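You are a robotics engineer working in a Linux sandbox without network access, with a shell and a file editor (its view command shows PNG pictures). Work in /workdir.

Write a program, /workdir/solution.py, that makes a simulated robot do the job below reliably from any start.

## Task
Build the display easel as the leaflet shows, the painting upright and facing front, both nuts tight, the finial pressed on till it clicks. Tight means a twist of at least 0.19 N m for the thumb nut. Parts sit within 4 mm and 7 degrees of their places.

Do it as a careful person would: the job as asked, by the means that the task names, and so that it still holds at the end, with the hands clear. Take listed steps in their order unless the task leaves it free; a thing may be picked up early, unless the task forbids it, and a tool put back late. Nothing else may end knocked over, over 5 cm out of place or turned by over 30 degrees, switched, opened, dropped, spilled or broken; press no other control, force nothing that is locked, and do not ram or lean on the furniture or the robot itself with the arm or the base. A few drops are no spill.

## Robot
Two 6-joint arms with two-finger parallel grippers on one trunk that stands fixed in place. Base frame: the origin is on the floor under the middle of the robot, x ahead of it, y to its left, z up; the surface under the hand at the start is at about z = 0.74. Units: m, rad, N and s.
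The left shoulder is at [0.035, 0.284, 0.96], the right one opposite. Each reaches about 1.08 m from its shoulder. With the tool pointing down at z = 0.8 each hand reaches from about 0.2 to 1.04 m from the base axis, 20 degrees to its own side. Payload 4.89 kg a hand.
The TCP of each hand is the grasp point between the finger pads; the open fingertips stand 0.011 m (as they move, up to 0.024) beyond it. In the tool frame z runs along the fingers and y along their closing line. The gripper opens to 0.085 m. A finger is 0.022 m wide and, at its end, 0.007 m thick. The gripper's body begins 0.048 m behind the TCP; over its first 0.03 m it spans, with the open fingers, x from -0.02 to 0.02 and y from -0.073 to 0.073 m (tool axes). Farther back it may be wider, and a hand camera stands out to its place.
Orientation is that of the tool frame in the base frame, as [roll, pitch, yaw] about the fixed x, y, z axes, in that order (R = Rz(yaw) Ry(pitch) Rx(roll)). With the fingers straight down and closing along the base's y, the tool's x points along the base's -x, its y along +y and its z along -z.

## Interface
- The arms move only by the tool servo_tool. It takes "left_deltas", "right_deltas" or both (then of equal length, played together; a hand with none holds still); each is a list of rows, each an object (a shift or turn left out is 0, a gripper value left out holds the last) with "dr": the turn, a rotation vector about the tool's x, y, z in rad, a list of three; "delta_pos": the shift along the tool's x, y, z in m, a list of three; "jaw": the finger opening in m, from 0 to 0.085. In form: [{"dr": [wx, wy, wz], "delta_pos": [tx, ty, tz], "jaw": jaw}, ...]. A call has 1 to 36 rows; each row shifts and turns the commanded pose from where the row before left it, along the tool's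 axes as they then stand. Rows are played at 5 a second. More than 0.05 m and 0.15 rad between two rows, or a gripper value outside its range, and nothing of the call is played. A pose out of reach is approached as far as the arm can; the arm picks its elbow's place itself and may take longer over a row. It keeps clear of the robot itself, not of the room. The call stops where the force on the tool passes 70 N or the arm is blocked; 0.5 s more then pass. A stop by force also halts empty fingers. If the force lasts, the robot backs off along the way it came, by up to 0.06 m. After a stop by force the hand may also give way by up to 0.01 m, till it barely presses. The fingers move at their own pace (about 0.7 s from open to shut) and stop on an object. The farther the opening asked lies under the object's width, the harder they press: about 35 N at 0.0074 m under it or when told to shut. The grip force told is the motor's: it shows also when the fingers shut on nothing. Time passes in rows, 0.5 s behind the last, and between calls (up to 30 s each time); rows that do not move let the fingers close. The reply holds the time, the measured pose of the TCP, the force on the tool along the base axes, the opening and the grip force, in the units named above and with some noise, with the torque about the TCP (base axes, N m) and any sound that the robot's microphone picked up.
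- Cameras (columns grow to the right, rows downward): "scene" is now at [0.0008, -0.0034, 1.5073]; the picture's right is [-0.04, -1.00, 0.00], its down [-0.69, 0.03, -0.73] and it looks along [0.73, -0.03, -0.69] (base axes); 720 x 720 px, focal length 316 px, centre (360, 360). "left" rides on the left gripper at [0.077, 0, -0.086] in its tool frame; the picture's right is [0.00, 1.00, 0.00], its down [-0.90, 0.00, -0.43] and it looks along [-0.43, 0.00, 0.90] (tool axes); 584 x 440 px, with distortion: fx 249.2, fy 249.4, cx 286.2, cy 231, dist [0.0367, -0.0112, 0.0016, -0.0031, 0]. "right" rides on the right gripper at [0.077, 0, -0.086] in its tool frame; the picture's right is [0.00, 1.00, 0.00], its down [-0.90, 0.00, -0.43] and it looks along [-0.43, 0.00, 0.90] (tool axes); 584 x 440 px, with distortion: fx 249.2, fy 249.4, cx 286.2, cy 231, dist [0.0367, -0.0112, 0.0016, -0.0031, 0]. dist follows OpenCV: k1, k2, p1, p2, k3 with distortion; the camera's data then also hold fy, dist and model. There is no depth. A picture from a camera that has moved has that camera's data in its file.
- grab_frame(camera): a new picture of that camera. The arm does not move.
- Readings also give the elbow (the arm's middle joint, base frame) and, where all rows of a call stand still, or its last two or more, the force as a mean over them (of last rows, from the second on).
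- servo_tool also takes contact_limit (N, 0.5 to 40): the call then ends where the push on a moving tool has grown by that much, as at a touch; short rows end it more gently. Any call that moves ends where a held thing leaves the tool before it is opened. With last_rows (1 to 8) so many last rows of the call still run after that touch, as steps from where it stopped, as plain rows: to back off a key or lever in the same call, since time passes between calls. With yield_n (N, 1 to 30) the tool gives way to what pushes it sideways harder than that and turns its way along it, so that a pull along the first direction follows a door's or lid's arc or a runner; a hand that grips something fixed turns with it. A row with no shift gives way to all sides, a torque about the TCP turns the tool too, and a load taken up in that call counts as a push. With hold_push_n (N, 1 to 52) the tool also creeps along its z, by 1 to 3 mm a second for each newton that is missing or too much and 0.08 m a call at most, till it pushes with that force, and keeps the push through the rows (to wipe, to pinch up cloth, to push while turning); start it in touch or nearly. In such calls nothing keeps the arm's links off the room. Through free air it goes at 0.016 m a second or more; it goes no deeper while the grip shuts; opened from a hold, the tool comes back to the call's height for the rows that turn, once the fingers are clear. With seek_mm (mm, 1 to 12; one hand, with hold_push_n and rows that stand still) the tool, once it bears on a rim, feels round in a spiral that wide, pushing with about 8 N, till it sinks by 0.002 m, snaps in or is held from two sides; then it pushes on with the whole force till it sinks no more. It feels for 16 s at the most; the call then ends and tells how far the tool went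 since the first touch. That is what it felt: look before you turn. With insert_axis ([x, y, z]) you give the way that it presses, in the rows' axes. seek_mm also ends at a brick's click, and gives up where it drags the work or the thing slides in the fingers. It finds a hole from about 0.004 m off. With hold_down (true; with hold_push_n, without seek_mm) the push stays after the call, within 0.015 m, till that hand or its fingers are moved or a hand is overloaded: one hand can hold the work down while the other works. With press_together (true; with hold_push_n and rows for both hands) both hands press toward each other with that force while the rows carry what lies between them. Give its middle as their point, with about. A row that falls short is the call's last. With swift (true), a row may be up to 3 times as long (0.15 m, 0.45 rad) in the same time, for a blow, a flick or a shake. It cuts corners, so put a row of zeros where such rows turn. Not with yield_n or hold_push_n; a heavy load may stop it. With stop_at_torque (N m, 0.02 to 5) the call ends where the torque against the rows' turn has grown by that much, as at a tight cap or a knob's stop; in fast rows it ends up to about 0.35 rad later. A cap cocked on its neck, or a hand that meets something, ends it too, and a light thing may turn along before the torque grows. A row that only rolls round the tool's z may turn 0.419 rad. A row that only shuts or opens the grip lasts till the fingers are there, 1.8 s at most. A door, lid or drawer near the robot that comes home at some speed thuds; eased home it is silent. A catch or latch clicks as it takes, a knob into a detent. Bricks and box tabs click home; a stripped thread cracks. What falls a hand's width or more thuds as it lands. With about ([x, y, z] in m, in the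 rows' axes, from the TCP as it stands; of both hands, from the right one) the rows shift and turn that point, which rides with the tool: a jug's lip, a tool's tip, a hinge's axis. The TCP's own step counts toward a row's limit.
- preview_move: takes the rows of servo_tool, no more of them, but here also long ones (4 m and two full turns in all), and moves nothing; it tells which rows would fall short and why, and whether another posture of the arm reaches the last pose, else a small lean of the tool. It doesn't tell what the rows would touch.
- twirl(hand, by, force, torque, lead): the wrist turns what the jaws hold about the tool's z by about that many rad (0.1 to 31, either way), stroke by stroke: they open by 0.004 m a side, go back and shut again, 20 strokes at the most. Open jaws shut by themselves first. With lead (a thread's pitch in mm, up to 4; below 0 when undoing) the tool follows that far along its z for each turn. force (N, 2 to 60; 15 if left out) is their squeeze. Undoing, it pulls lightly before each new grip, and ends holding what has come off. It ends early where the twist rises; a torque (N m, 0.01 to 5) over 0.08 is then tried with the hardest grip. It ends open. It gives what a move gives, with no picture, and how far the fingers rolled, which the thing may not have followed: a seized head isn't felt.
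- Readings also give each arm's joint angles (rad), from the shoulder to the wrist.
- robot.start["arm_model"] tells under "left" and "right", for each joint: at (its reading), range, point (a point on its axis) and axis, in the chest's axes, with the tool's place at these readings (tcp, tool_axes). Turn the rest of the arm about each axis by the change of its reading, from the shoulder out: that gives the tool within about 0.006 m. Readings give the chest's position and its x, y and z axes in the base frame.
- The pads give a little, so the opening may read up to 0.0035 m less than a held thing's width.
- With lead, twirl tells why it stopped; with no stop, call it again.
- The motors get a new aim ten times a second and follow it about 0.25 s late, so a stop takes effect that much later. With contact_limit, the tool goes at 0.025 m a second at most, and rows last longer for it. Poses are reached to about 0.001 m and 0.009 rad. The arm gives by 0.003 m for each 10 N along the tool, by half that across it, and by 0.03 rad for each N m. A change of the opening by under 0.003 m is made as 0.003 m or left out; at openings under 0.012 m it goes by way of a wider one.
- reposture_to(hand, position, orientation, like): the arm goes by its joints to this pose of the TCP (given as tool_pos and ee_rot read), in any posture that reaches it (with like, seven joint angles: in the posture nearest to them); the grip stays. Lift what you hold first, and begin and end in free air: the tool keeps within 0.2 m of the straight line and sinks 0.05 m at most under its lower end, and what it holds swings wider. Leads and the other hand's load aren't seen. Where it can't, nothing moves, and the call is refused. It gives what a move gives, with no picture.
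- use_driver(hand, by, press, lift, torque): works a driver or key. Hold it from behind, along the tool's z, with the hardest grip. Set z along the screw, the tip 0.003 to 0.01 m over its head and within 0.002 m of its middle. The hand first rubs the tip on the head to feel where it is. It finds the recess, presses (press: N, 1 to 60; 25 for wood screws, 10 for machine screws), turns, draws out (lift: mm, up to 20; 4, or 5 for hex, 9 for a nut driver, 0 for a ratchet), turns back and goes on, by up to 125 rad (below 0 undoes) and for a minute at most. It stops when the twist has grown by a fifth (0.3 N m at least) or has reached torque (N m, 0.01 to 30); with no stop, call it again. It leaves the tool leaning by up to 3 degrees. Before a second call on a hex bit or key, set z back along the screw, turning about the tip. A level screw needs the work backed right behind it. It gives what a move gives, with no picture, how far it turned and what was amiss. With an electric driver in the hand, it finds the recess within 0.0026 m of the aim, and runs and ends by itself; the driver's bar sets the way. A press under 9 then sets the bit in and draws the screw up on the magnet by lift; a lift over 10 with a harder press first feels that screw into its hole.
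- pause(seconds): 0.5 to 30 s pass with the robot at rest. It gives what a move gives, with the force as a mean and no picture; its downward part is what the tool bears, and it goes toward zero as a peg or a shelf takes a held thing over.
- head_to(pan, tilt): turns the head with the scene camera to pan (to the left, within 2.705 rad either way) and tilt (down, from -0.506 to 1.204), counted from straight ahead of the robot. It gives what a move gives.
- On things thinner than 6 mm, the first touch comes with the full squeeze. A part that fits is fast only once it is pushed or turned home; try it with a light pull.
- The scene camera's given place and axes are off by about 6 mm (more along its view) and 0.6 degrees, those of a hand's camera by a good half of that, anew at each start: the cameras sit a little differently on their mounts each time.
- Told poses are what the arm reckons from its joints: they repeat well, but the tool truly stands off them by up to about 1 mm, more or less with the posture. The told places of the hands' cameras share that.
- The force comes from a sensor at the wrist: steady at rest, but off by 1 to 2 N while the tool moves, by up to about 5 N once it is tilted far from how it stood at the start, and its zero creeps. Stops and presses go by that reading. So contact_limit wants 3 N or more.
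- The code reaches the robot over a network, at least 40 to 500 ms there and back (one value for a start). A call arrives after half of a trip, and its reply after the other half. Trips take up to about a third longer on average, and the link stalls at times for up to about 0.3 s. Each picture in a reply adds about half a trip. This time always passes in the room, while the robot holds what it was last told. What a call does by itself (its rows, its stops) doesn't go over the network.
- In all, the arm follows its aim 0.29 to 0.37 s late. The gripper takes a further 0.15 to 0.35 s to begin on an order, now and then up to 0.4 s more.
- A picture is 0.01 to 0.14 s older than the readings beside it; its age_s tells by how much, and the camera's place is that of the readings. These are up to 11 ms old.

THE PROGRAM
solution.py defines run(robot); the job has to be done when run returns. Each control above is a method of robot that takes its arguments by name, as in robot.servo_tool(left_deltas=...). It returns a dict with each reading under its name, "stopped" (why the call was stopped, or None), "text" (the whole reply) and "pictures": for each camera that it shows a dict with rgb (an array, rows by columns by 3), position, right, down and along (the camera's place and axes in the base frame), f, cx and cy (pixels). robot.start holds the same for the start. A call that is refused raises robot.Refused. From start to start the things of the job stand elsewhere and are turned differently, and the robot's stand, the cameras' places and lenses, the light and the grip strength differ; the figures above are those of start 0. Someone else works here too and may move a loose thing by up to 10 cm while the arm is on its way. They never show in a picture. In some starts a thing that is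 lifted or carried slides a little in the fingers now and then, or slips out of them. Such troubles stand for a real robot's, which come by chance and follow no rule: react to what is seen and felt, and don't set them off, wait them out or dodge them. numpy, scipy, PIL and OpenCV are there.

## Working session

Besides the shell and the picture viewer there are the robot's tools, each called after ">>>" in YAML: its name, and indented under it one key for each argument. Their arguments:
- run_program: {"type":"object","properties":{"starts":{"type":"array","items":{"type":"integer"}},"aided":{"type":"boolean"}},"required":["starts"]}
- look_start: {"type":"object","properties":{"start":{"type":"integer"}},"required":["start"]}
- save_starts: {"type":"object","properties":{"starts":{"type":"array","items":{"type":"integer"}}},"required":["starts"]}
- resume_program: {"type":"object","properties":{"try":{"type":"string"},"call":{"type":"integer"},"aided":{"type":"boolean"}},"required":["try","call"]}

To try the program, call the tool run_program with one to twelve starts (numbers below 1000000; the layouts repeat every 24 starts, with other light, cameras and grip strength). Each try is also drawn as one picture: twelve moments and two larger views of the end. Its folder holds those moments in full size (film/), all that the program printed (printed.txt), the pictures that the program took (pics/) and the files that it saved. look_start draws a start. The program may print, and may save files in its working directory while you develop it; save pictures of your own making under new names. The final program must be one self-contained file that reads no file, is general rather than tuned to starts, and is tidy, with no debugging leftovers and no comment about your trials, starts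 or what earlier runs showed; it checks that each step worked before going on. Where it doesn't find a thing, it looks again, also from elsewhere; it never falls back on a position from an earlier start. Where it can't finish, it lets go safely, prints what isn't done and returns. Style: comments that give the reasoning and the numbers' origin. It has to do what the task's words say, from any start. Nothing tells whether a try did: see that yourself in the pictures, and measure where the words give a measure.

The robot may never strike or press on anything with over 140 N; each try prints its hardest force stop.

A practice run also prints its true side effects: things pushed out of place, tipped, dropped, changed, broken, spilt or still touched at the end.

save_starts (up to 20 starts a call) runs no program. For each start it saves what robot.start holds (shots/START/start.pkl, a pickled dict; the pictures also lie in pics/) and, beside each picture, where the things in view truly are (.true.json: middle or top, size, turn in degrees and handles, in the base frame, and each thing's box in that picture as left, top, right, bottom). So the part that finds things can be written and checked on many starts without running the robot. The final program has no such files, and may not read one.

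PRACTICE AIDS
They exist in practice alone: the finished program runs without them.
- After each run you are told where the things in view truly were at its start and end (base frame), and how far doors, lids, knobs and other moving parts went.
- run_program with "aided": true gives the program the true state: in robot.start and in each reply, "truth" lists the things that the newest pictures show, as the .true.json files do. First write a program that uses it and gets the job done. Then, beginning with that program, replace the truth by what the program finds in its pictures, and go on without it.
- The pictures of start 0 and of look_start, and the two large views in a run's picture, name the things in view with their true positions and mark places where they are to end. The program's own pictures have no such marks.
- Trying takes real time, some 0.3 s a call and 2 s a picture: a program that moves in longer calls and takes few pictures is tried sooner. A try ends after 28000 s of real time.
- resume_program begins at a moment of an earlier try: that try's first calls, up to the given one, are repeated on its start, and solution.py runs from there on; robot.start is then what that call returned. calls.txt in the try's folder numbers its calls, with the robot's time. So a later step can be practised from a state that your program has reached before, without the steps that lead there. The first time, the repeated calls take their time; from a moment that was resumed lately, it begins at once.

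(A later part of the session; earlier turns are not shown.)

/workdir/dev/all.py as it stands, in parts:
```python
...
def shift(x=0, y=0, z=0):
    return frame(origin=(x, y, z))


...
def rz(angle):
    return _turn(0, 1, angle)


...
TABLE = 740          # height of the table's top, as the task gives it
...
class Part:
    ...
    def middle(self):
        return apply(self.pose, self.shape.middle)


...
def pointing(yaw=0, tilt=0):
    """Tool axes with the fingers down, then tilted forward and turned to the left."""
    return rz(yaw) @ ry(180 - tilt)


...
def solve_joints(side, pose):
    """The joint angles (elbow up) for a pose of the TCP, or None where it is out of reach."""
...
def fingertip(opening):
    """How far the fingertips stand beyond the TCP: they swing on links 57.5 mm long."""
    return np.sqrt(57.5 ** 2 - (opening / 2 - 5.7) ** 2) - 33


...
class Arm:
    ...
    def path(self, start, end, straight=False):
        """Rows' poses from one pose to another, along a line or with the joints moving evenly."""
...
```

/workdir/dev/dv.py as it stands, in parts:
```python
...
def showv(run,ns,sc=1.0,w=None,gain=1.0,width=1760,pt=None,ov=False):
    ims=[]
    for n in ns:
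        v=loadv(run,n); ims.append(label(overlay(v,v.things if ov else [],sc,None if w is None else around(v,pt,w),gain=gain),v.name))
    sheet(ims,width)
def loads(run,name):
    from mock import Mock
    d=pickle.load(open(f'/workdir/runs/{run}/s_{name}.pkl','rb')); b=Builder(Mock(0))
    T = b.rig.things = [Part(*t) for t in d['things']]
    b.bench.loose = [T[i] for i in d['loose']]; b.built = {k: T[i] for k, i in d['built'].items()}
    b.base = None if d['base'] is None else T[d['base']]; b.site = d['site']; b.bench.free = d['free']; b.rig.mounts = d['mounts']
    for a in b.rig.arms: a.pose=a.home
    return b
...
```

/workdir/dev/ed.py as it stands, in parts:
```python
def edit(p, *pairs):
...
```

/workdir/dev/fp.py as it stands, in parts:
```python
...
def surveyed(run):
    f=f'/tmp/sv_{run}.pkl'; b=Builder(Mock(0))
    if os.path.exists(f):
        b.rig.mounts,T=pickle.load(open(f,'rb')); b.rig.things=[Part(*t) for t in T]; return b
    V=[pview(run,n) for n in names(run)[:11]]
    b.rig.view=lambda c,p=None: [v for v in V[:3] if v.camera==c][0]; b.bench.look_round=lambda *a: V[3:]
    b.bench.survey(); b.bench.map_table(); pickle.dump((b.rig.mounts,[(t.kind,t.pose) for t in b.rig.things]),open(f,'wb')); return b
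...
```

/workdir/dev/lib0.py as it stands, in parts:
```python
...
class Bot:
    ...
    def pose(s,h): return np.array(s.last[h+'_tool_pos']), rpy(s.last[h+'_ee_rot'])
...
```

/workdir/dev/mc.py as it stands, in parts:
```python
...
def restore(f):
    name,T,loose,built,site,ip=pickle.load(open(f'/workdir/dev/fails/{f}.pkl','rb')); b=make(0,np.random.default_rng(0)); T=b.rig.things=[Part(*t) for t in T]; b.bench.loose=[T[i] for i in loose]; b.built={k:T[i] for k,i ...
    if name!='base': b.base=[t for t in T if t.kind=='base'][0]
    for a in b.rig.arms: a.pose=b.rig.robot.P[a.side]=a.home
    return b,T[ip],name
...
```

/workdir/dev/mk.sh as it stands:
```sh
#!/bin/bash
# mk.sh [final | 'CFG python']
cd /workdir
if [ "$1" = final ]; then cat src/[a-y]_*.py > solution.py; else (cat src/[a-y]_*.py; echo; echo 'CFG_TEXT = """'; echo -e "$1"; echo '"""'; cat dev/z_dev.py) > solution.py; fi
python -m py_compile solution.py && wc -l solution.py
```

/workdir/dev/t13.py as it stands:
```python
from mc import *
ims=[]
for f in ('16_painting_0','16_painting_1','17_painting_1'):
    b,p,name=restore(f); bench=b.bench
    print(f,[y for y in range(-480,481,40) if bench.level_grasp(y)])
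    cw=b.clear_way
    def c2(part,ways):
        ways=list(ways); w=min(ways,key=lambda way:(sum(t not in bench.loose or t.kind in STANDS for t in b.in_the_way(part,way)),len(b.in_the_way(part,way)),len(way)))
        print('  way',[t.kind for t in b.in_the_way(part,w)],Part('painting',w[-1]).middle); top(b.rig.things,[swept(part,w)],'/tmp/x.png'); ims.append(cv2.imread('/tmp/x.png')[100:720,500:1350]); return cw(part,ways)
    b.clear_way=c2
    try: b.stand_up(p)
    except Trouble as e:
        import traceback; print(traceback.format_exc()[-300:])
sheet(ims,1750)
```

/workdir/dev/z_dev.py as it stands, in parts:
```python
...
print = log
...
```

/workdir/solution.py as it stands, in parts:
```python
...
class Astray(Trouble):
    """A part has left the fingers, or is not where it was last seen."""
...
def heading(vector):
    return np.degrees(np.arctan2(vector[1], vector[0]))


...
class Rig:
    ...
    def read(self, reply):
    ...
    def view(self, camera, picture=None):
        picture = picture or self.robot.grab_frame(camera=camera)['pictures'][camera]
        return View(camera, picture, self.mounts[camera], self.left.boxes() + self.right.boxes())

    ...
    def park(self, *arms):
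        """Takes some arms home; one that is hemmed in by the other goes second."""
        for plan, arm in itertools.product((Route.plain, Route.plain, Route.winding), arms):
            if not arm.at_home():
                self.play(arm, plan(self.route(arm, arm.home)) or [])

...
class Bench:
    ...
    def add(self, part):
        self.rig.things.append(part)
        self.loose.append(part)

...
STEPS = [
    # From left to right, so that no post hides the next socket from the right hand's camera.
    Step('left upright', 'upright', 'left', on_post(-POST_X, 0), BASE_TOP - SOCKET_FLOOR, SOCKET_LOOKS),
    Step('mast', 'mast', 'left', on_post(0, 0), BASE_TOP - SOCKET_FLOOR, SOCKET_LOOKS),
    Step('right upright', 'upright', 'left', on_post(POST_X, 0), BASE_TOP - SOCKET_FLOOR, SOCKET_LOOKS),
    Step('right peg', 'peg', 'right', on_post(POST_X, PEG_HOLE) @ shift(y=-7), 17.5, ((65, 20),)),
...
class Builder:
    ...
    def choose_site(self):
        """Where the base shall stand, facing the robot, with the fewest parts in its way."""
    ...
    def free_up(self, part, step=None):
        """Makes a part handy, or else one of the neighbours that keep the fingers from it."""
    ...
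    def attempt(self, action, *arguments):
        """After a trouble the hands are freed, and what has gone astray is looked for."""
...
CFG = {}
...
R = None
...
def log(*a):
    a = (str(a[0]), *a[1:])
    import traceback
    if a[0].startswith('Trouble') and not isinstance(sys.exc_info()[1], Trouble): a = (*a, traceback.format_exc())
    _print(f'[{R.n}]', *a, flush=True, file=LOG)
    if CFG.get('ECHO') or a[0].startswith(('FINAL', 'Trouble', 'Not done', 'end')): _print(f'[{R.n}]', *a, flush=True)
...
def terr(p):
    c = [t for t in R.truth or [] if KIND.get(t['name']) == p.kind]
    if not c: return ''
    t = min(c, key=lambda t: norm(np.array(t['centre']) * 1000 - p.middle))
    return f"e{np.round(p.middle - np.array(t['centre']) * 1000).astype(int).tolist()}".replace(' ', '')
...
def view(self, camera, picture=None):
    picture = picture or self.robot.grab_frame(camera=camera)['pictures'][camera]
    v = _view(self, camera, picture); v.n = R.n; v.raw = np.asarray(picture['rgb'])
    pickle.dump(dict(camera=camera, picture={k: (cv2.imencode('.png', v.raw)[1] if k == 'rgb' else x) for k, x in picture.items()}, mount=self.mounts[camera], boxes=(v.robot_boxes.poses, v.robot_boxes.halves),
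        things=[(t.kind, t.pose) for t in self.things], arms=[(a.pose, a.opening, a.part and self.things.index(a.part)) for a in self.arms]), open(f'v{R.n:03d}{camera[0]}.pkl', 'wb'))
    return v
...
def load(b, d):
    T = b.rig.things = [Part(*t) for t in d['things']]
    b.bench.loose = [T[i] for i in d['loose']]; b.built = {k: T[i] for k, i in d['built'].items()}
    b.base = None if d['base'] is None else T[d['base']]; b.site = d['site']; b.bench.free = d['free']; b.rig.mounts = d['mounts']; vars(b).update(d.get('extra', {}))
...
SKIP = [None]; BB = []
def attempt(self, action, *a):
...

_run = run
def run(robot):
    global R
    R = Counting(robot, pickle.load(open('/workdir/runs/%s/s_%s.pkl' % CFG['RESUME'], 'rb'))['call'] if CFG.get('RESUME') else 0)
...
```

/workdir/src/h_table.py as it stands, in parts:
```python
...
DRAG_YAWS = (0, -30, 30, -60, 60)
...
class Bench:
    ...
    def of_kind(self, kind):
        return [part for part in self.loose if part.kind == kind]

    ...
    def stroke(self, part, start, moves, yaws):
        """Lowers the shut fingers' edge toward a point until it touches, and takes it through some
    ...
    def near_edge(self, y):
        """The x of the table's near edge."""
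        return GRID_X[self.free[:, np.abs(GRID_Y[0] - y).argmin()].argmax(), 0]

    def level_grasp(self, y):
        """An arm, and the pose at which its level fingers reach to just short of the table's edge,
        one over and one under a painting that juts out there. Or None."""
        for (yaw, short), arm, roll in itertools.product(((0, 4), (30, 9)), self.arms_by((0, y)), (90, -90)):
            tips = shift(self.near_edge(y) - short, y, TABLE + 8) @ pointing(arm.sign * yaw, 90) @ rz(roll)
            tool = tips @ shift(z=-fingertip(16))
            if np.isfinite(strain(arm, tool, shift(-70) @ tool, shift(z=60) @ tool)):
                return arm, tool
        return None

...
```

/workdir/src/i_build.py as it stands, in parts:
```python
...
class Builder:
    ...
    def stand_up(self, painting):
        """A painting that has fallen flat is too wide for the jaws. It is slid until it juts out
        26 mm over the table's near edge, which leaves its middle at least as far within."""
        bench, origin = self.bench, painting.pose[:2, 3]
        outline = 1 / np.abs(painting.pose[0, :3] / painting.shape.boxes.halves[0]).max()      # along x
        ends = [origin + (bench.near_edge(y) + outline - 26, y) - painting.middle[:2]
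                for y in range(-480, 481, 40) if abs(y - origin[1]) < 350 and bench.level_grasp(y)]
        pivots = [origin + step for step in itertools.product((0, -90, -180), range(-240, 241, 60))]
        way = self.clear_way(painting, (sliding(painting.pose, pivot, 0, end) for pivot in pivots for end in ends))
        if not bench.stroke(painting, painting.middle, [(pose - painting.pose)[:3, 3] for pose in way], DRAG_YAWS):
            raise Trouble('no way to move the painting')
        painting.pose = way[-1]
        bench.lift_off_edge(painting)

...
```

```bash
cd /workdir/dev; export OMP_NUM_THREADS=1 OPENBLAS_NUM_THREADS=1; sed -i "s/for f in (.*/for f in ('16_painting_0','16_painting_1','18_painting_2','18_painting_3'):/" t13.py; python t13.py;  python - <<'E'
from mc import *
b,p,n=restore('16_painting_0'); arm=b.rig.right
for y in (-320,-400,-480):
  for yaw in (0,30,50,-30,-50):
    for roll in (90,-90):
        t=shift(591,y,748)@pointing(-yaw,90)@rz(roll)@shift(z=-fingertip(16)); print(y,yaw,roll,solve_joints('right',t),solve_joints('right',shift(-70)@t))
E
```

```text
16_painting_0 [-280, -240, -200, -160, -120, -80, -40, 0, 40, 80, 120, 160, 200, 240, 280]
  way ['clamp', 'rest'] [ 633.51 -280.    748.  ]
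                                                                                                                                           ~~^^^^^^^^^^^
  File "/workdir/dev/all.py", line 1785, in clear_way
    raise Trouble(f'no way to move the {part.kind}')
dv.Trouble: no way to move the painting

16_painting_1 [-280, -240, -200, -160, -120, -80, -40, 0, 40, 80, 120, 160, 200, 240, 280]
  way ['clamp', 'rest'] [ 658.17 -280.    748.  ]
                                                                                                                                           ~~^^^^^^^^^^^
  File "/workdir/dev/all.py", line 1785, in clear_way
    raise Trouble(f'no way to move the {part.kind}')
dv.Trouble: no way to move the painting

18_painting_2 [-280, -240, -200, -160, -120, -80, -40, 0, 40, 80, 120, 160, 200, 240, 280]
  way ['base'] [653.04 200.   748.  ]
                                                                                                                                           ~~^^^^^^^^^^^
  File "/workdir/dev/all.py", line 1785, in clear_way
    raise Trouble(f'no way to move the {part.kind}')
dv.Trouble: no way to move the painting

18_painting_3 [-280, -240, -200, -160, -120, -80, -40, 0, 40, 80, 120, 160, 200, 240, 280]
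  way ['clamp', 'rail', 'rest'] [ 627.65 -200.    748.  ]
                                                                                                                                           ~~^^^^^^^^^^^
  File "/workdir/dev/all.py", line 1785, in clear_way
    raise Trouble(f'no way to move the {part.kind}')
dv.Trouble: no way to move the painting

-320 0 90 [ -7.57  84.71 121.67 296.37  82.43  90.  ] None
-320 0 -90 [ -7.57  84.71 121.67 296.37  82.43 -90.  ] None
-320 30 90 [ 17.2   79.84 109.34 279.18 137.2   90.  ] [ 21.23  81.79 116.27 288.07 141.23  90.  ]
-320 30 -90 [ 17.2   79.84 109.34 279.18 137.2  -90.  ] [ 21.23  81.79 116.27 288.07 141.23 -90.  ]
-320 50 90 [ 23.68  79.35  95.69 265.04 163.68  90.  ] [ 27.78  79.22 103.62 272.84 167.78  90.  ]
-320 50 -90 [ 23.68  79.35  95.69 265.04 163.68 -90.  ] [ 27.78  79.22 103.62 272.84 167.78 -90.  ]
-320 -30 90 [-32.65  83.3  119.42 292.71  27.35  90.  ] None
-320 -30 -90 [-32.65  83.3  119.42 292.71  27.35 -90.  ] None
-320 -50 90 [-37.11  79.98 110.13 280.11   2.89  90.  ] [-45.57  49.25 137.31  96.56   5.57 -90.  ]
-320 -50 -90 [-37.11  79.98 110.13 280.11   2.89 -90.  ] [-45.57  49.25 137.31  96.56   5.57  90.  ]
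-400 0 90 None None
-400 0 -90 None None
-400 30 90 [  3.61  81.34 115.09 286.43 123.61  90.  ] [  4.66  85.22 122.37 297.6  124.66  90.  ]
-400 30 -90 [  3.61  81.34 115.09 286.43 123.61 -90.  ] [  4.66  85.22 122.37 297.6  124.66 -90.  ]
-400 50 90 [ 13.49  79.19 103.06 272.25 153.49  90.  ] [ 16.26  80.22 111.24 281.47 156.26  90.  ]
-400 50 -90 [ 13.49  79.19 103.06 272.25 153.49 -90.  ] [ 16.26  80.22 111.24 281.47 156.26 -90.  ]
-400 -30 90 [-45.35  82.16 117.13 289.28  14.65  90.  ] None
-400 -30 -90 [-45.35  82.16 117.13 289.28  14.65 -90.  ] None
-400 -50 90 [-46.47  49.55 121.97  81.52   6.47 -90.  ] [-55.41  48.79 131.75  90.54  15.41 -90.  ]
-400 -50 -90 [-46.47  49.55 121.97  81.52   6.47  90.  ] [-55.41  48.79 131.75  90.54  15.41  90.  ]
-480 0 90 [-42.38  85.68 122.97 298.65  47.62  90.  ] None
-480 0 -90 [-42.38  85.68 122.97 298.65  47.62 -90.  ] None
-480 30 90 [-11.99  82.85 118.58 291.43 108.01  90.  ] None
-480 30 -90 [-11.99  82.85 118.58 291.43 108.01 -90.  ] None
-480 50 90 [  1.6   79.67 108.32 277.99 141.6   90.  ] [  1.98  82.01 116.79 288.8  141.98  90.  ]
-480 50 -90 [  1.6   79.67 108.32 277.99 141.6  -90.  ] [  1.98  82.01 116.79 288.8  141.98 -90.  ]
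-480 -30 90 [-54.81  80.53 112.48 283.01   5.19  90.  ] [-66.48  49.45 138.45  97.9    6.48 -90.  ]
-480 -30 -90 [-54.81  80.53 112.48 283.01   5.19 -90.  ] [-66.48  49.45 138.45  97.9    6.48  90.  ]
-480 -50 90 [-53.76  50.89 114.95  75.84  13.76 -90.  ] [-62.34  49.28 123.93  83.21  22.34 -90.  ]
-480 -50 -90 [-53.76  50.89 114.95  75.84  13.76  90.  ] [-62.34  49.28 123.93  83.21  22.34  90.  ]
```

```bash
cd /workdir/dev; export OMP_NUM_THREADS=1 OPENBLAS_NUM_THREADS=1; python - <<'E'
from ed import edit
edit('/workdir/src/h_table.py',
('''@ pointing(arm.sign * yaw, 90) @ rz(roll)''','''@ pointing(np.sign(y) * yaw, 90) @ rz(roll)'''))
E
python t13.py | grep -v '^ *~\|File\|raise'; cat > x_paint.py <<'E'
def test_painting(self):
    p,=self.bench.of_kind('painting')
    if not CFG.get('LOST'): CFG['LOST']=1; raise Astray(p)
    for _ in range(5):
        log('painting',p.middle,heading(p.pose[:,0]).round(),p.pose[2,:3],terr(p))
        if p.pose[2,2]>0.9: return
        self.free_up(p,STEPS[6])
def build(self):
    self.choose_site(); SKIP[0]=None
    a=functools.partial(test_painting,self); a.__name__='test_painting'; self.attempt(a); self.rig.park(*self.rig.arms); self.rig.view('scene')
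    log([t for t in R.truth if 'paint' in t['name']])
    raise Stop
Builder.build=build
E
cat > mkx.sh <<'E'
#!/bin/bash
# mkx.sh 'CFG' extra.py
cd /workdir; dev/mk.sh "$1"; python - "$2" <<'P'
import sys
s=open('/workdir/solution.py').read(); s=s.replace("\n_run = run\n","\n"+open('/workdir/dev/'+sys.argv[1]).read()+"\n_run = run\n"); open('/workdir/solution.py','w').write(s)
P
E
chmod +x mkx.sh; python -c "
import pickle
for r in ('041_start12','041_start3'): print(pickle.load(open(f'/workdir/runs/{r}/s_lay_painting.pkl','rb'))['call'])"; ./mkx.sh "RESUME=('041_start12','lay_painting')\nECHO=1\nPATIENCE=6" x_paint.py
```

```text
16_painting_0 [-400, -360, -320, -280, -240, -200, -160, -120, -80, -40, 0, 40, 80, 120, 160, 200, 240, 280, 320, 360, 400]
  way [] [ 633.51 -400.    748.  ]
  dragged painting [ 859. -299.  748.] [-225. -101.    0.] stood [840.   0. 791.] [0. 0. 1.] 16_painting_1 [-400, -360, -320, -280, -240, -200, -160, -120, -80, -40, 0, 40, 80, 120, 160, 200, 240, 280, 320, 360, 400]
  way [] [ 658.17 -400.    748.  ]
  dragged painting [ 829. -400.  748.] [-170.   -0.    0.] ^^^^^^^^^^^^^^^^^
    rig.travel(arm, shift(z=20) @ tool)
dv.Trouble: no free way for the left arm

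18_painting_2 [-400, -360, -320, -280, -240, -200, -160, -120, -80, -40, 0, 40, 80, 120, 160, 200, 240, 280, 320, 360, 400]
  way ['base'] [653.04 200.   748.  ]
dv.Trouble: no way to move the painting

18_painting_3 [-400, -360, -320, -280, -240, -200, -160, -120, -80, -40, 0, 40, 80, 120, 160, 200, 240, 280, 320, 360, 400]
  way ['rail', 'rest'] [ 627.65 -360.    748.  ]
dv.Trouble: no way to move the painting

35
88
2368 solution.py
```

>>> resume_program:
  try: "041_start12"
  call: 35
  aided: true

```text
start 12: the program ran to its end; ended at 525 s after 111 calls; force stops 0; side effects: none; picture: runs/042_start12/film.png
truly, at the start (base frame, m): easel base middle [0.822, 0.03, 0.756], turned -2.0 degrees; easel upright middle [0.901, 0.195, 0.747], turned -93.0 degrees; easel upright middle [0.81, 0.257, 0.747], turned -90.0 degrees; easel mast middle [0.815, 0.306, 0.747], turned -92.0 degrees; ledge peg middle [0.893, -0.306, 0.751], turned -97.0 degrees; ledge peg middle [0.887, -0.354, 0.751], turned -97.0 degrees; easel ledge middle [0.717, -0.37, 0.751], turned 0.0 degrees; lighthouse painting middle [0.995, -0.278, 0.797], turned -73.0 degrees; canvas clamp middle [0.757, -0.138, 0.752], turned 129.0 degrees; easel top rail middle [0.94, -0.163, 0.746], turned 3.0 degrees; thumb nut middle [0.829, 0.453, 0.747], turned -96.0 degrees; thumb nut middle [0.758, 0.356, 0.747], turned -121.0 degrees; mast finial middle [1.003, 0.281, 0.754], turned -119.0 degrees; peg rest middle [0.886, -0.33, 0.745], turned -97.0 degrees; canvas holder middle [0.995, -0.278, 0.752], turned -73.0 degrees
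truly, at the end (base frame, m): 
[35] Trouble: the painting is not where it should be
[48] painting [ 756.9 -245.3  748.5] 150.0 [ 0.  1. -0.] e[-1,0,0]
[57] Trouble: the painting is not where it should be
[70] painting [ 696.2 -250.1  748.8] 149.0 [-0.  1. -0.] e[-1,0,1]
[79] Trouble: the painting is not where it should be
[92] painting [ 695.4 -250.5  748.6] 149.0 [-0.  1. -0.] e[-1,0,1]
[101] Trouble: the painting is not where it should be
[114] painting [ 695.3 -250.4  748.6] 149.0 [-0.  1. -0.] e[-1,0,1]
[123] Trouble: the painting is not where it should be
[136] painting [ 695.2 -250.6  748.7] 150.0 [-0.  1. -0.] e[-1,0,1]
[145] Trouble: the painting is not where it should be
[145] Giving up: too many attempts have failed
[145] Not done: left upright, mast, right upright, right peg, left peg, ledge, painting, clamp, rail, left nut, right nut, finial
[146] FINAL 
[146] end t=524 cpu=120
```

```bash
cd /workdir/dev; export OMP_NUM_THREADS=1 OPENBLAS_NUM_THREADS=1; sed -n 1,60p ../runs/042_start12/log.txt | cut -c1-200; sed -n 48,58p ../runs/042_start12/calls.txt | cut -c1-200; python - <<'E'
from dv import *
run='042_start12'
ns=[int(os.path.basename(f)[1:4]) for f in sorted(glob.glob(f'/workdir/runs/{run}/v0[5-7]*.pkl'))]; print(ns)
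showv(run,[n for n in ns if 50<n<58 or 72<n<80],1.0,ov=True)
b=loads('041_start12','lay_painting'); print([b.bench.near_edge(y) for y in range(-400,401,100)])
E
```

```text
[35] Trouble: the painting is not where it should be
[48] painting [ 756.9 -245.3  748.5] 150.0 [ 0.  1. -0.] e[-1,0,0]
[57] Trouble: the painting is not where it should be
[70] painting [ 696.2 -250.1  748.8] 149.0 [-0.  1. -0.] e[-1,0,1]
[79] Trouble: the painting is not where it should be
[92] painting [ 695.4 -250.5  748.6] 149.0 [-0.  1. -0.] e[-1,0,1]
[101] Trouble: the painting is not where it should be
[114] painting [ 695.3 -250.4  748.6] 149.0 [-0.  1. -0.] e[-1,0,1]
[123] Trouble: the painting is not where it should be
[136] painting [ 695.2 -250.6  748.7] 150.0 [-0.  1. -0.] e[-1,0,1]
[145] Trouble: the painting is not where it should be
[145] Giving up: too many attempts have failed
[145] Not done: left upright, mast, right upright, right peg, left peg, ledge, painting, clamp, rail, left nut, right nut, finial
[146] FINAL 
[146] end t=524 cpu=120
48 157.9 s servo_tool
49 172.5 s servo_tool
50 176.7 s servo_tool
51 182.1 s servo_tool
52 183.8 s servo_tool
53 187.3 s servo_tool
54 187.8 s grab_frame
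55 193.1 s servo_tool
56 193.5 s grab_frame
57 197.0 s servo_tool
58 200.2 s servo_tool
[54, 56, 59, 61, 63, 65, 67, 69, 76, 78]
[np.float64(591.0), np.float64(600.0), np.float64(600.0), np.float64(603.0), np.float64(603.0), np.float64(603.0), np.float64(600.0), np.float64(603.0), np.float64(603.0)]
```

View /workdir/dev/a.png

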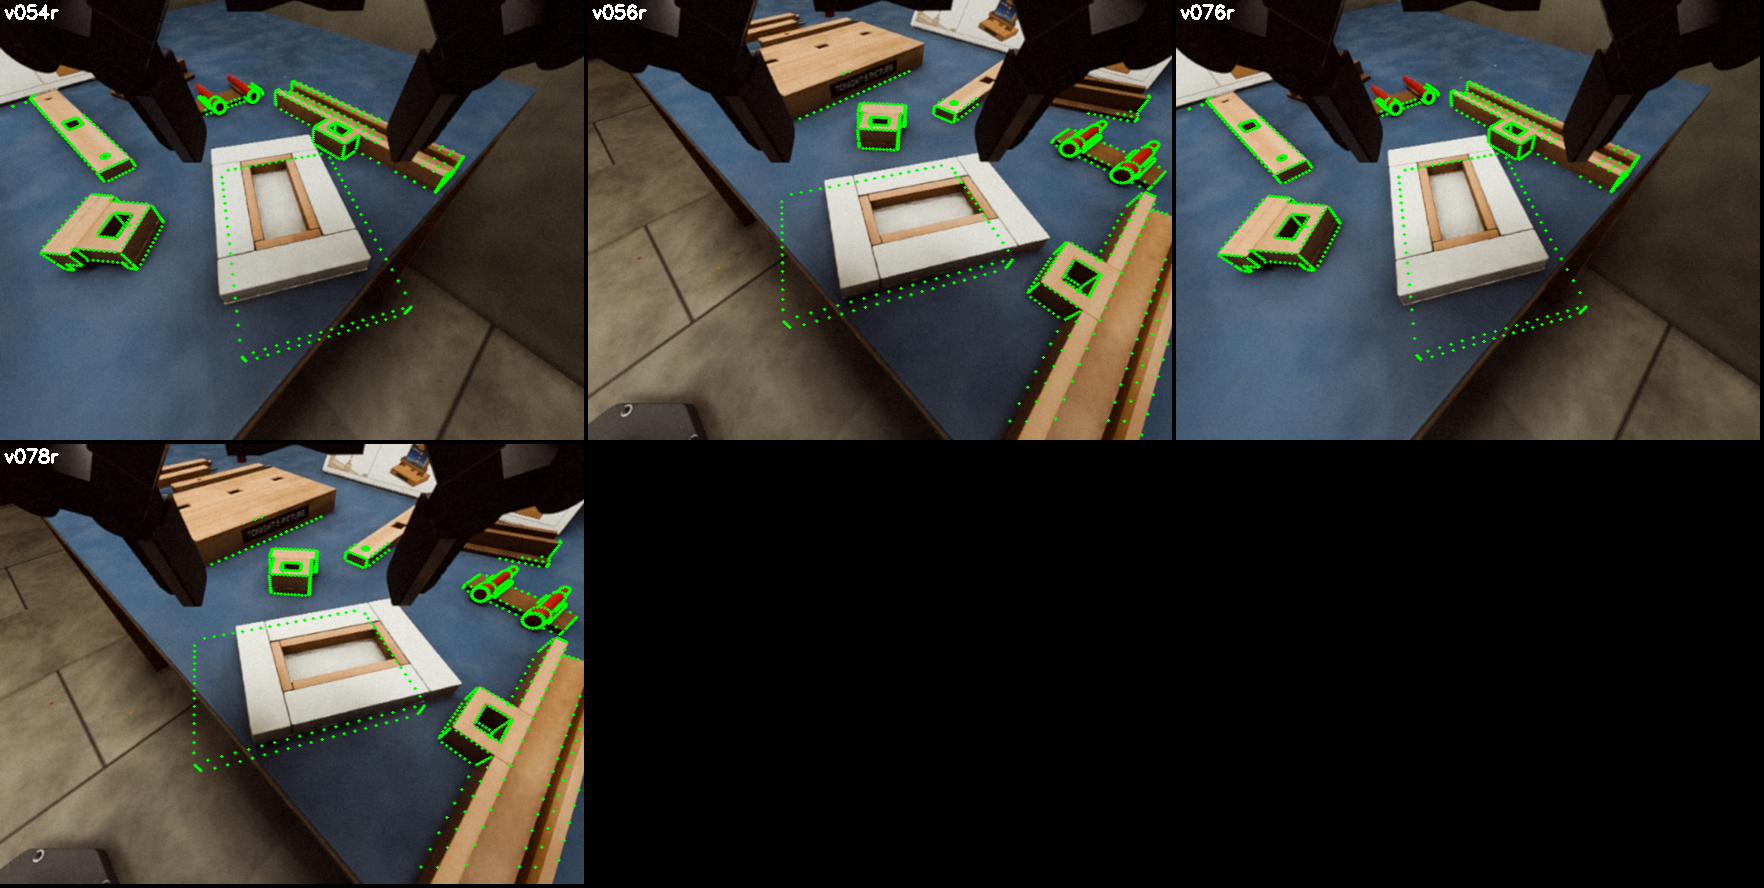

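```bash
cd /workdir/dev; export OMP_NUM_THREADS=1 OPENBLAS_NUM_THREADS=1; python - <<'E'
from ed import edit
edit('/workdir/src/i_build.py',
('''        if not bench.stroke(painting, painting.middle, [(pose - painting.pose)[:3, 3] for pose in way], DRAG_YAWS):
''','''        start = np.r_[painting.middle[:2], TABLE]        # its back is hollow
        if not bench.stroke(painting, start, [(pose - painting.pose)[:3, 3] for pose in way], DRAG_YAWS):
'''))
E
./mkx.sh "RESUME=('041_start12','lay_painting')\nECHO=1\nPATIENCE=3" x_paint.py
```

```text
2369 solution.py
```

>>> resume_program:
  try: "041_start12"
  call: 35
  aided: true

```text
start 12: the program ran to its end; ended at 304 s after 50 calls; force stops 0; side effects: none; picture: runs/043_start12/film.png
truly, at the start (base frame, m): easel base middle [0.822, 0.03, 0.756], turned -2.0 degrees; easel upright middle [0.901, 0.195, 0.747], turned -93.0 degrees; easel upright middle [0.81, 0.257, 0.747], turned -90.0 degrees; easel mast middle [0.815, 0.306, 0.747], turned -92.0 degrees; ledge peg middle [0.893, -0.306, 0.751], turned -97.0 degrees; ledge peg middle [0.887, -0.354, 0.751], turned -97.0 degrees; easel ledge middle [0.717, -0.37, 0.751], turned 0.0 degrees; lighthouse painting middle [0.995, -0.278, 0.797], turned -73.0 degrees; canvas clamp middle [0.757, -0.138, 0.752], turned 129.0 degrees; easel top rail middle [0.94, -0.163, 0.746], turned 3.0 degrees; thumb nut middle [0.829, 0.453, 0.747], turned -96.0 degrees; thumb nut middle [0.758, 0.356, 0.747], turned -121.0 degrees; mast finial middle [1.003, 0.281, 0.754], turned -119.0 degrees; peg rest middle [0.886, -0.33, 0.745], turned -97.0 degrees; canvas holder middle [0.995, -0.278, 0.752], turned -73.0 degrees
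truly, at the end (base frame, m): easel base middle [0.822, 0.03, 0.756], turned -2.0 degrees; easel upright middle [0.901, 0.195, 0.747], turned -93.0 degrees; easel upright middle [0.81, 0.257, 0.747], turned -90.0 degrees; easel mast middle [0.815, 0.306, 0.747], turned -92.0 degrees; ledge peg middle [0.893, -0.306, 0.751], turned -97.0 degrees; ledge peg middle [0.887, -0.354, 0.751], turned -97.0 degrees; easel ledge middle [0.717, -0.37, 0.751], turned 0.0 degrees; lighthouse painting middle [0.666, -0.224, 0.791], turned -90.0 degrees; canvas clamp middle [0.752, -0.142, 0.752], turned 124.0 degrees; easel top rail middle [0.94, -0.163, 0.746], turned 3.0 degrees; thumb nut middle [0.829, 0.453, 0.747], turned -96.0 degrees; thumb nut middle [0.758, 0.356, 0.747], turned -121.0 degrees; mast finial middle [1.003, 0.281, 0.754], turned -119.0 degrees; peg rest middle [0.886, -0.33, 0.745], turned -97.0 degrees
[35] Trouble: the painting is not where it should be
[48] painting [ 756.9 -245.3  748.5] 150.0 [ 0.  1. -0.] e[-1,0,0]
[67] painting [ 740.  -225.   815.5] -150.0 [1. 0. 0.] e[6,4,0]
[67] pick painting right 0 [ 740. -225.  816.] z [-0. -0. -1.]  t=251
[70]  look True 0.31 fill 0.90 [-2.8 -0.2  0.2]
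[76]  held 11.9 30.6 N
[82] painting [ 665.  -225.   790.6] -90.0 [0. 0. 1.] e[-1,-1,0]
[82] == done test_painting call 82 t=294
[84] [{'name': 'lighthouse painting', 'centre': [0.666, -0.224, 0.791], 'size': [0.152, 0.102, 0.017], 'yaw': -90.0, 'tilt': 90, 'foot_top_z': [0.74, 0.842]}]
[85] FINAL 
[85] end t=302 cpu=30
```

```bash
cd /workdir/dev; export OMP_NUM_THREADS=1 OPENBLAS_NUM_THREADS=1; cat sv.py | head -30; ./mk.sh final; cd ..; awk 'length>120{print NR}' solution.py; python -m pyflakes solution.py 2>&1 | head; python - <<'E'
import re,ast
s=open('/workdir/solution.py').read(); t=ast.parse(s)
names=set()
for n in ast.walk(t):
    if isinstance(n,(ast.FunctionDef,ast.ClassDef)): names.add(n.name)
for n in t.body:
    if isinstance(n,ast.Assign):
        for x in ast.walk(n):
            if isinstance(x,ast.Name) and isinstance(x.ctx,ast.Store): names.add(x.id)
print([n for n in names if len(re.findall(r'\b'+n+r'\b',s))<2])
E
cd dev; rm -f /tmp/sv_040*; timeout 200 python - <<'E'
from fp import *
for run in ('040_start141','040_start138'):
    t=time.time(); b=surveyed(run); p=[t for t in b.rig.things if t.kind=='painting'][0]; print(run,b.bench.missing,len(b.rig.things),p.middle,heading(p.pose[:,0]),p.pose[2,:3],round(time.time()-t))
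E
```

```text
from dv import *
from mock import Mock
import warnings; warnings.filterwarnings("ignore")
runs=[os.path.basename(r) for r in sorted(glob.glob('/workdir/runs/02[46]_*'))] if len(sys.argv)<4 else sys.argv[3:]
for run in runs[int(sys.argv[1])::int(sys.argv[2])]:
    seed=int(run.split('start')[1])%24
    end=pickle.load(open(f'/workdir/runs/{run}/s_survey.pkl','rb'))['call']
    V=[loadv(run,os.path.basename(f)[:-4]) for f in sorted(glob.glob(f'/workdir/runs/{run}/v*.pkl')) if int(os.path.basename(f)[1:4])<=end][:11 if '026' in run else 9]
    b=Builder(Mock(seed)); t=time.time()
    b.rig.view=lambda c,p=None: [v for v in V[:3] if v.camera==c][0]
    b.bench.look_round=lambda *a: V[3:]
    b.bench.survey(); T=trueparts(seed); out=[]; tm=TableMap(b.bench.first_views)
    for p in b.bench.loose:
        e=min((p.middle-q.middle for q in T if q.kind==p.kind),key=norm)
        a=tm.agreement(Part(p.kind,p.pose),[x for x in b.rig.things if x is not p])
        if norm(e)>2.5 or a<0.52: out.append(f'{p.kind}{e.round().astype(int).tolist()}a{a:.2f}')
    b.bench.map_table() if not b.bench.missing else 0
    print(run,len(V),'missing',b.bench.missing,'leaflet',any(p.kind=='leaflet' for p in b.rig.things),out,f'{time.time()-t:.0f}s',flush=True)
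2208 solution.py
python3.13: No module named pyflakes
['put_in_finial', 'put_in_rail', '__add__', 'run', 'put_in_nut', 'put_in_ledge', 'put_in_painting', 'put_in_peg']
040_start141 [] 16 [1059.89 -285.23  796.96] -83.81112450919267 [0.   0.02 1.  ] 42
040_start138 [] 16 [1006.17 -280.96  796.97] -64.66109585538658 [0.   0.01 1.  ] 41
```

```bash
cd /workdir; cp -r src src_044
```

```text
(no output)
```

>>> run_program:
  starts: [145,146,147,148]

```text
start 145: the program ran to its end; ended at 1467 s after 651 calls; force stops 0; side effects: none; picture: runs/044_start145/film.png
truly, at the start (base frame, m): easel base middle [0.837, 0.07, 0.756], turned -30.0 degrees; easel upright middle [0.897, 0.245, 0.747], turned -85.0 degrees; easel upright middle [0.937, 0.295, 0.747], turned -89.0 degrees; easel mast middle [0.863, 0.363, 0.747], turned -101.0 degrees; ledge peg middle [0.961, -0.307, 0.751], turned -122.0 degrees; ledge peg middle [0.935, -0.348, 0.751], turned -122.0 degrees; easel ledge middle [0.756, -0.287, 0.751], turned -89.0 degrees; lighthouse painting middle [1.027, -0.19, 0.797], turned -111.0 degrees; canvas clamp middle [1.03, 0.012, 0.752], turned -9.0 degrees; easel top rail middle [0.853, -0.356, 0.746], turned -84.0 degrees; thumb nut middle [0.731, 0.469, 0.747], turned 148.0 degrees; thumb nut middle [0.809, 0.436, 0.747], turned -61.0 degrees; mast finial middle [0.947, 0.447, 0.754], turned -55.0 degrees
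truly, at the end (base frame, m): easel base middle [0.741, 0.011, 0.756], turned -89.0 degrees; easel upright middle [0.767, -0.074, 0.858], turned -90.0 degrees; easel upright middle [0.765, 0.096, 0.858], turned -89.0 degrees; easel mast middle [0.765, 0.011, 0.867], turned -89.0 degrees; ledge peg middle [0.74, 0.096, 0.798], turned -89.0 degrees; ledge peg middle [0.741, -0.074, 0.798], turned -90.0 degrees; easel ledge middle [0.752, 0.011, 0.815], turned -89.0 degrees; lighthouse painting middle [0.744, 0.011, 0.865], turned -89.0 degrees; canvas clamp middle [0.755, 0.011, 0.92], turned -89.0 degrees; easel top rail middle [0.765, 0.011, 0.951], turned -89.0 degrees; thumb nut middle [0.764, 0.096, 0.964], turned -145.0 degrees; thumb nut middle [0.767, -0.074, 0.964], turned -12.0 degrees; mast finial middle [0.764, 0.011, 0.99], turned -149.0 degrees
The left nut is tight at 0.31 N m
Trouble: the nut is not where it should be
The right nut is tight at 0.31 N m
The finial has clicked, and the easel is built

start 146: the program ran to its end; ended at 1624 s after 671 calls; force stops 0; side effects: none; picture: runs/044_start146/film.png
truly, at the start (base frame, m): easel base middle [0.907, -0.096, 0.756], turned -25.0 degrees; easel upright middle [0.911, 0.086, 0.747], turned -79.0 degrees; easel upright middle [0.855, 0.149, 0.747], turned -89.0 degrees; easel mast middle [0.78, 0.206, 0.747], turned -91.0 degrees; ledge peg middle [0.969, -0.446, 0.751], turned -109.0 degrees; ledge peg middle [0.953, -0.492, 0.751], turned -109.0 degrees; easel ledge middle [0.732, -0.558, 0.751], turned 59.0 degrees; lighthouse painting middle [0.974, -0.331, 0.797], turned -64.0 degrees; canvas clamp middle [0.8, -0.3, 0.752], turned -59.0 degrees; easel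 top rail middle [0.718, -0.141, 0.746], turned 88.0 degrees; thumb nut middle [0.8, 0.258, 0.747], turned -85.0 degrees; thumb nut middle [0.807, 0.324, 0.747], turned -99.0 degrees; mast finial middle [0.897, 0.316, 0.754], turned 163.0 degrees
truly, at the end (base frame, m): easel base middle [0.691, -0.012, 0.756], turned -89.0 degrees; easel upright middle [0.717, -0.096, 0.858], turned -89.0 degrees; easel upright middle [0.714, 0.074, 0.858], turned -89.0 degrees; easel mast middle [0.715, -0.012, 0.867], turned -89.0 degrees; ledge peg middle [0.688, 0.073, 0.798], turned -89.0 degrees; ledge peg middle [0.691, -0.096, 0.798], turned -91.0 degrees; easel ledge middle [0.702, -0.012, 0.815], turned -89.0 degrees; lighthouse painting middle [0.693, -0.012, 0.865], turned -89.0 degrees; canvas clamp middle [0.704, -0.012, 0.92], turned -89.0 degrees; easel top rail middle [0.715, -0.012, 0.951], turned 91.0 degrees; thumb nut middle [0.716, -0.096, 0.964], turned -15.0 degrees; thumb nut middle [0.713, 0.073, 0.964], turned -42.0 degrees; mast finial middle [0.714, -0.012, 0.99], turned 59.0 degrees
Trouble: the upright is not where it should be
The left nut is tight at 0.38 N m
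The right nut is tight at 0.30 N m
The finial has clicked, and the easel is built

start 147: the program ran to its end; ended at 1730 s after 734 calls; force stops 0; side effects: none; picture: runs/044_start147/film.png
truly, at the start (base frame, m): easel base middle [0.888, -0.032, 0.756], turned -120.0 degrees; easel upright middle [0.886, 0.146, 0.747], turned -93.0 degrees; easel upright middle [0.913, 0.204, 0.747], turned -97.0 degrees; easel mast middle [0.919, 0.268, 0.747], turned -85.0 degrees; ledge peg middle [0.901, -0.306, 0.751], turned -80.0 degrees; ledge peg middle [0.91, -0.353, 0.751], turned -80.0 degrees; easel ledge middle [0.711, -0.317, 0.751], turned -86.0 degrees; lighthouse painting middle [1.003, -0.29, 0.797], turned -83.0 degrees; canvas clamp middle [0.881, -0.505, 0.752], turned 60.0 degrees; easel top rail middle [0.816, -0.302, 0.746], turned -81.0 degrees; thumb nut middle [0.8, 0.322, 0.747], turned 3.0 degrees; thumb nut middle [0.835, 0.369, 0.747], turned 122.0 degrees; mast finial middle [0.971, 0.395, 0.754], turned 70.0 degrees
truly, at the end (base frame, m): easel base middle [0.741, 0.0, 0.756], turned -90.0 degrees; easel upright middle [0.767, 0.085, 0.858], turned -91.0 degrees; easel upright middle [0.766, -0.084, 0.858], turned -91.0 degrees; easel mast middle [0.766, 0.0, 0.867], turned -90.0 degrees; ledge peg middle [0.741, -0.085, 0.798], turned -92.0 degrees; easel ledge middle [0.752, 0.0, 0.815], turned -90.0 degrees; lighthouse painting middle [0.744, 0.0, 0.865], turned -90.0 degrees; canvas clamp middle [0.755, 0.0, 0.92], turned -90.0 degrees; easel top rail middle [0.765, 0.0, 0.951], turned -90.0 degrees; thumb nut middle [0.766, -0.084, 0.964], turned -56.0 degrees; thumb nut middle [0.767, 0.085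, 0.964], turned -179.0 degrees; mast finial middle [0.765, 0.0, 0.99], turned -16.0 degrees
Trouble: the rail is not where it should be
The left nut is tight at 0.33 N m
Trouble: the nut is not where it should be
Trouble: the nut is not where it should be
The right nut is tight at 0.33 N m
The finial has clicked, and the easel is built

start 148: the program ran to its end; ended at 1678 s after 782 calls; force stops 0; side effects: none; picture: runs/044_start148/film.png
truly, at the start (base frame, m): easel base middle [0.808, -0.054, 0.756], turned 20.0 degrees; easel upright middle [0.777, 0.099, 0.747], turned -98.0 degrees; easel upright middle [0.862, 0.209, 0.747], turned -88.0 degrees; easel mast middle [0.835, 0.265, 0.747], turned -88.0 degrees; ledge peg middle [0.893, -0.363, 0.751], turned -128.0 degrees; ledge peg middle [0.864, -0.401, 0.751], turned -128.0 degrees; easel ledge middle [0.706, -0.463, 0.751], turned 89.0 degrees; lighthouse painting middle [0.968, -0.265, 0.797], turned -80.0 degrees; canvas clamp middle [0.703, -0.28, 0.752], turned -111.0 degrees; easel top rail middle [0.775, -0.334, 0.746], turned -91.0 degrees; thumb nut middle [0.789, 0.356, 0.747], turned -141.0 degrees; thumb nut middle [0.855, 0.309, 0.747], turned -96.0 degrees; mast finial middle [0.973, 0.345, 0.754], turned -124.0 degrees; peg rest middle [0.875, -0.38, 0.745], turned -128.0 degrees
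truly, at the end (base frame, m): easel base middle [0.71, 0.019, 0.756], turned -89.0 degrees; easel upright middle [0.733, 0.104, 0.858], turned -89.0 degrees; easel upright middle [0.737, -0.066, 0.858], turned -89.0 degrees; easel mast middle [0.735, 0.019, 0.867], turned -89.0 degrees; ledge peg middle [0.707, 0.103, 0.798], turned -89.0 degrees; ledge peg middle [0.711, -0.066, 0.798], turned -90.0 degrees; easel ledge middle [0.722, 0.019, 0.815], turned -89.0 degrees; lighthouse painting middle [0.713, 0.019, 0.865], turned -89.0 degrees; canvas clamp middle [0.724, 0.018, 0.92], turned -89.0 degrees; easel top rail middle [0.735, 0.018, 0.951], turned -89.0 degrees; thumb nut middle [0.733, 0.104, 0.964], turned -78.0 degrees; thumb nut middle [0.737, -0.066, 0.964], turned -45.0 degrees; mast finial middle [0.734, 0.018, 0.99], turned 148.0 degrees; peg rest middle [0.875, -0.38, 0.745], turned -128.0 degrees
Trouble: the base is not where it should be
The left nut is tight at 0.37 N m
The right nut is tight at 0.41 N m
The finial has clicked, and the easel is built
```

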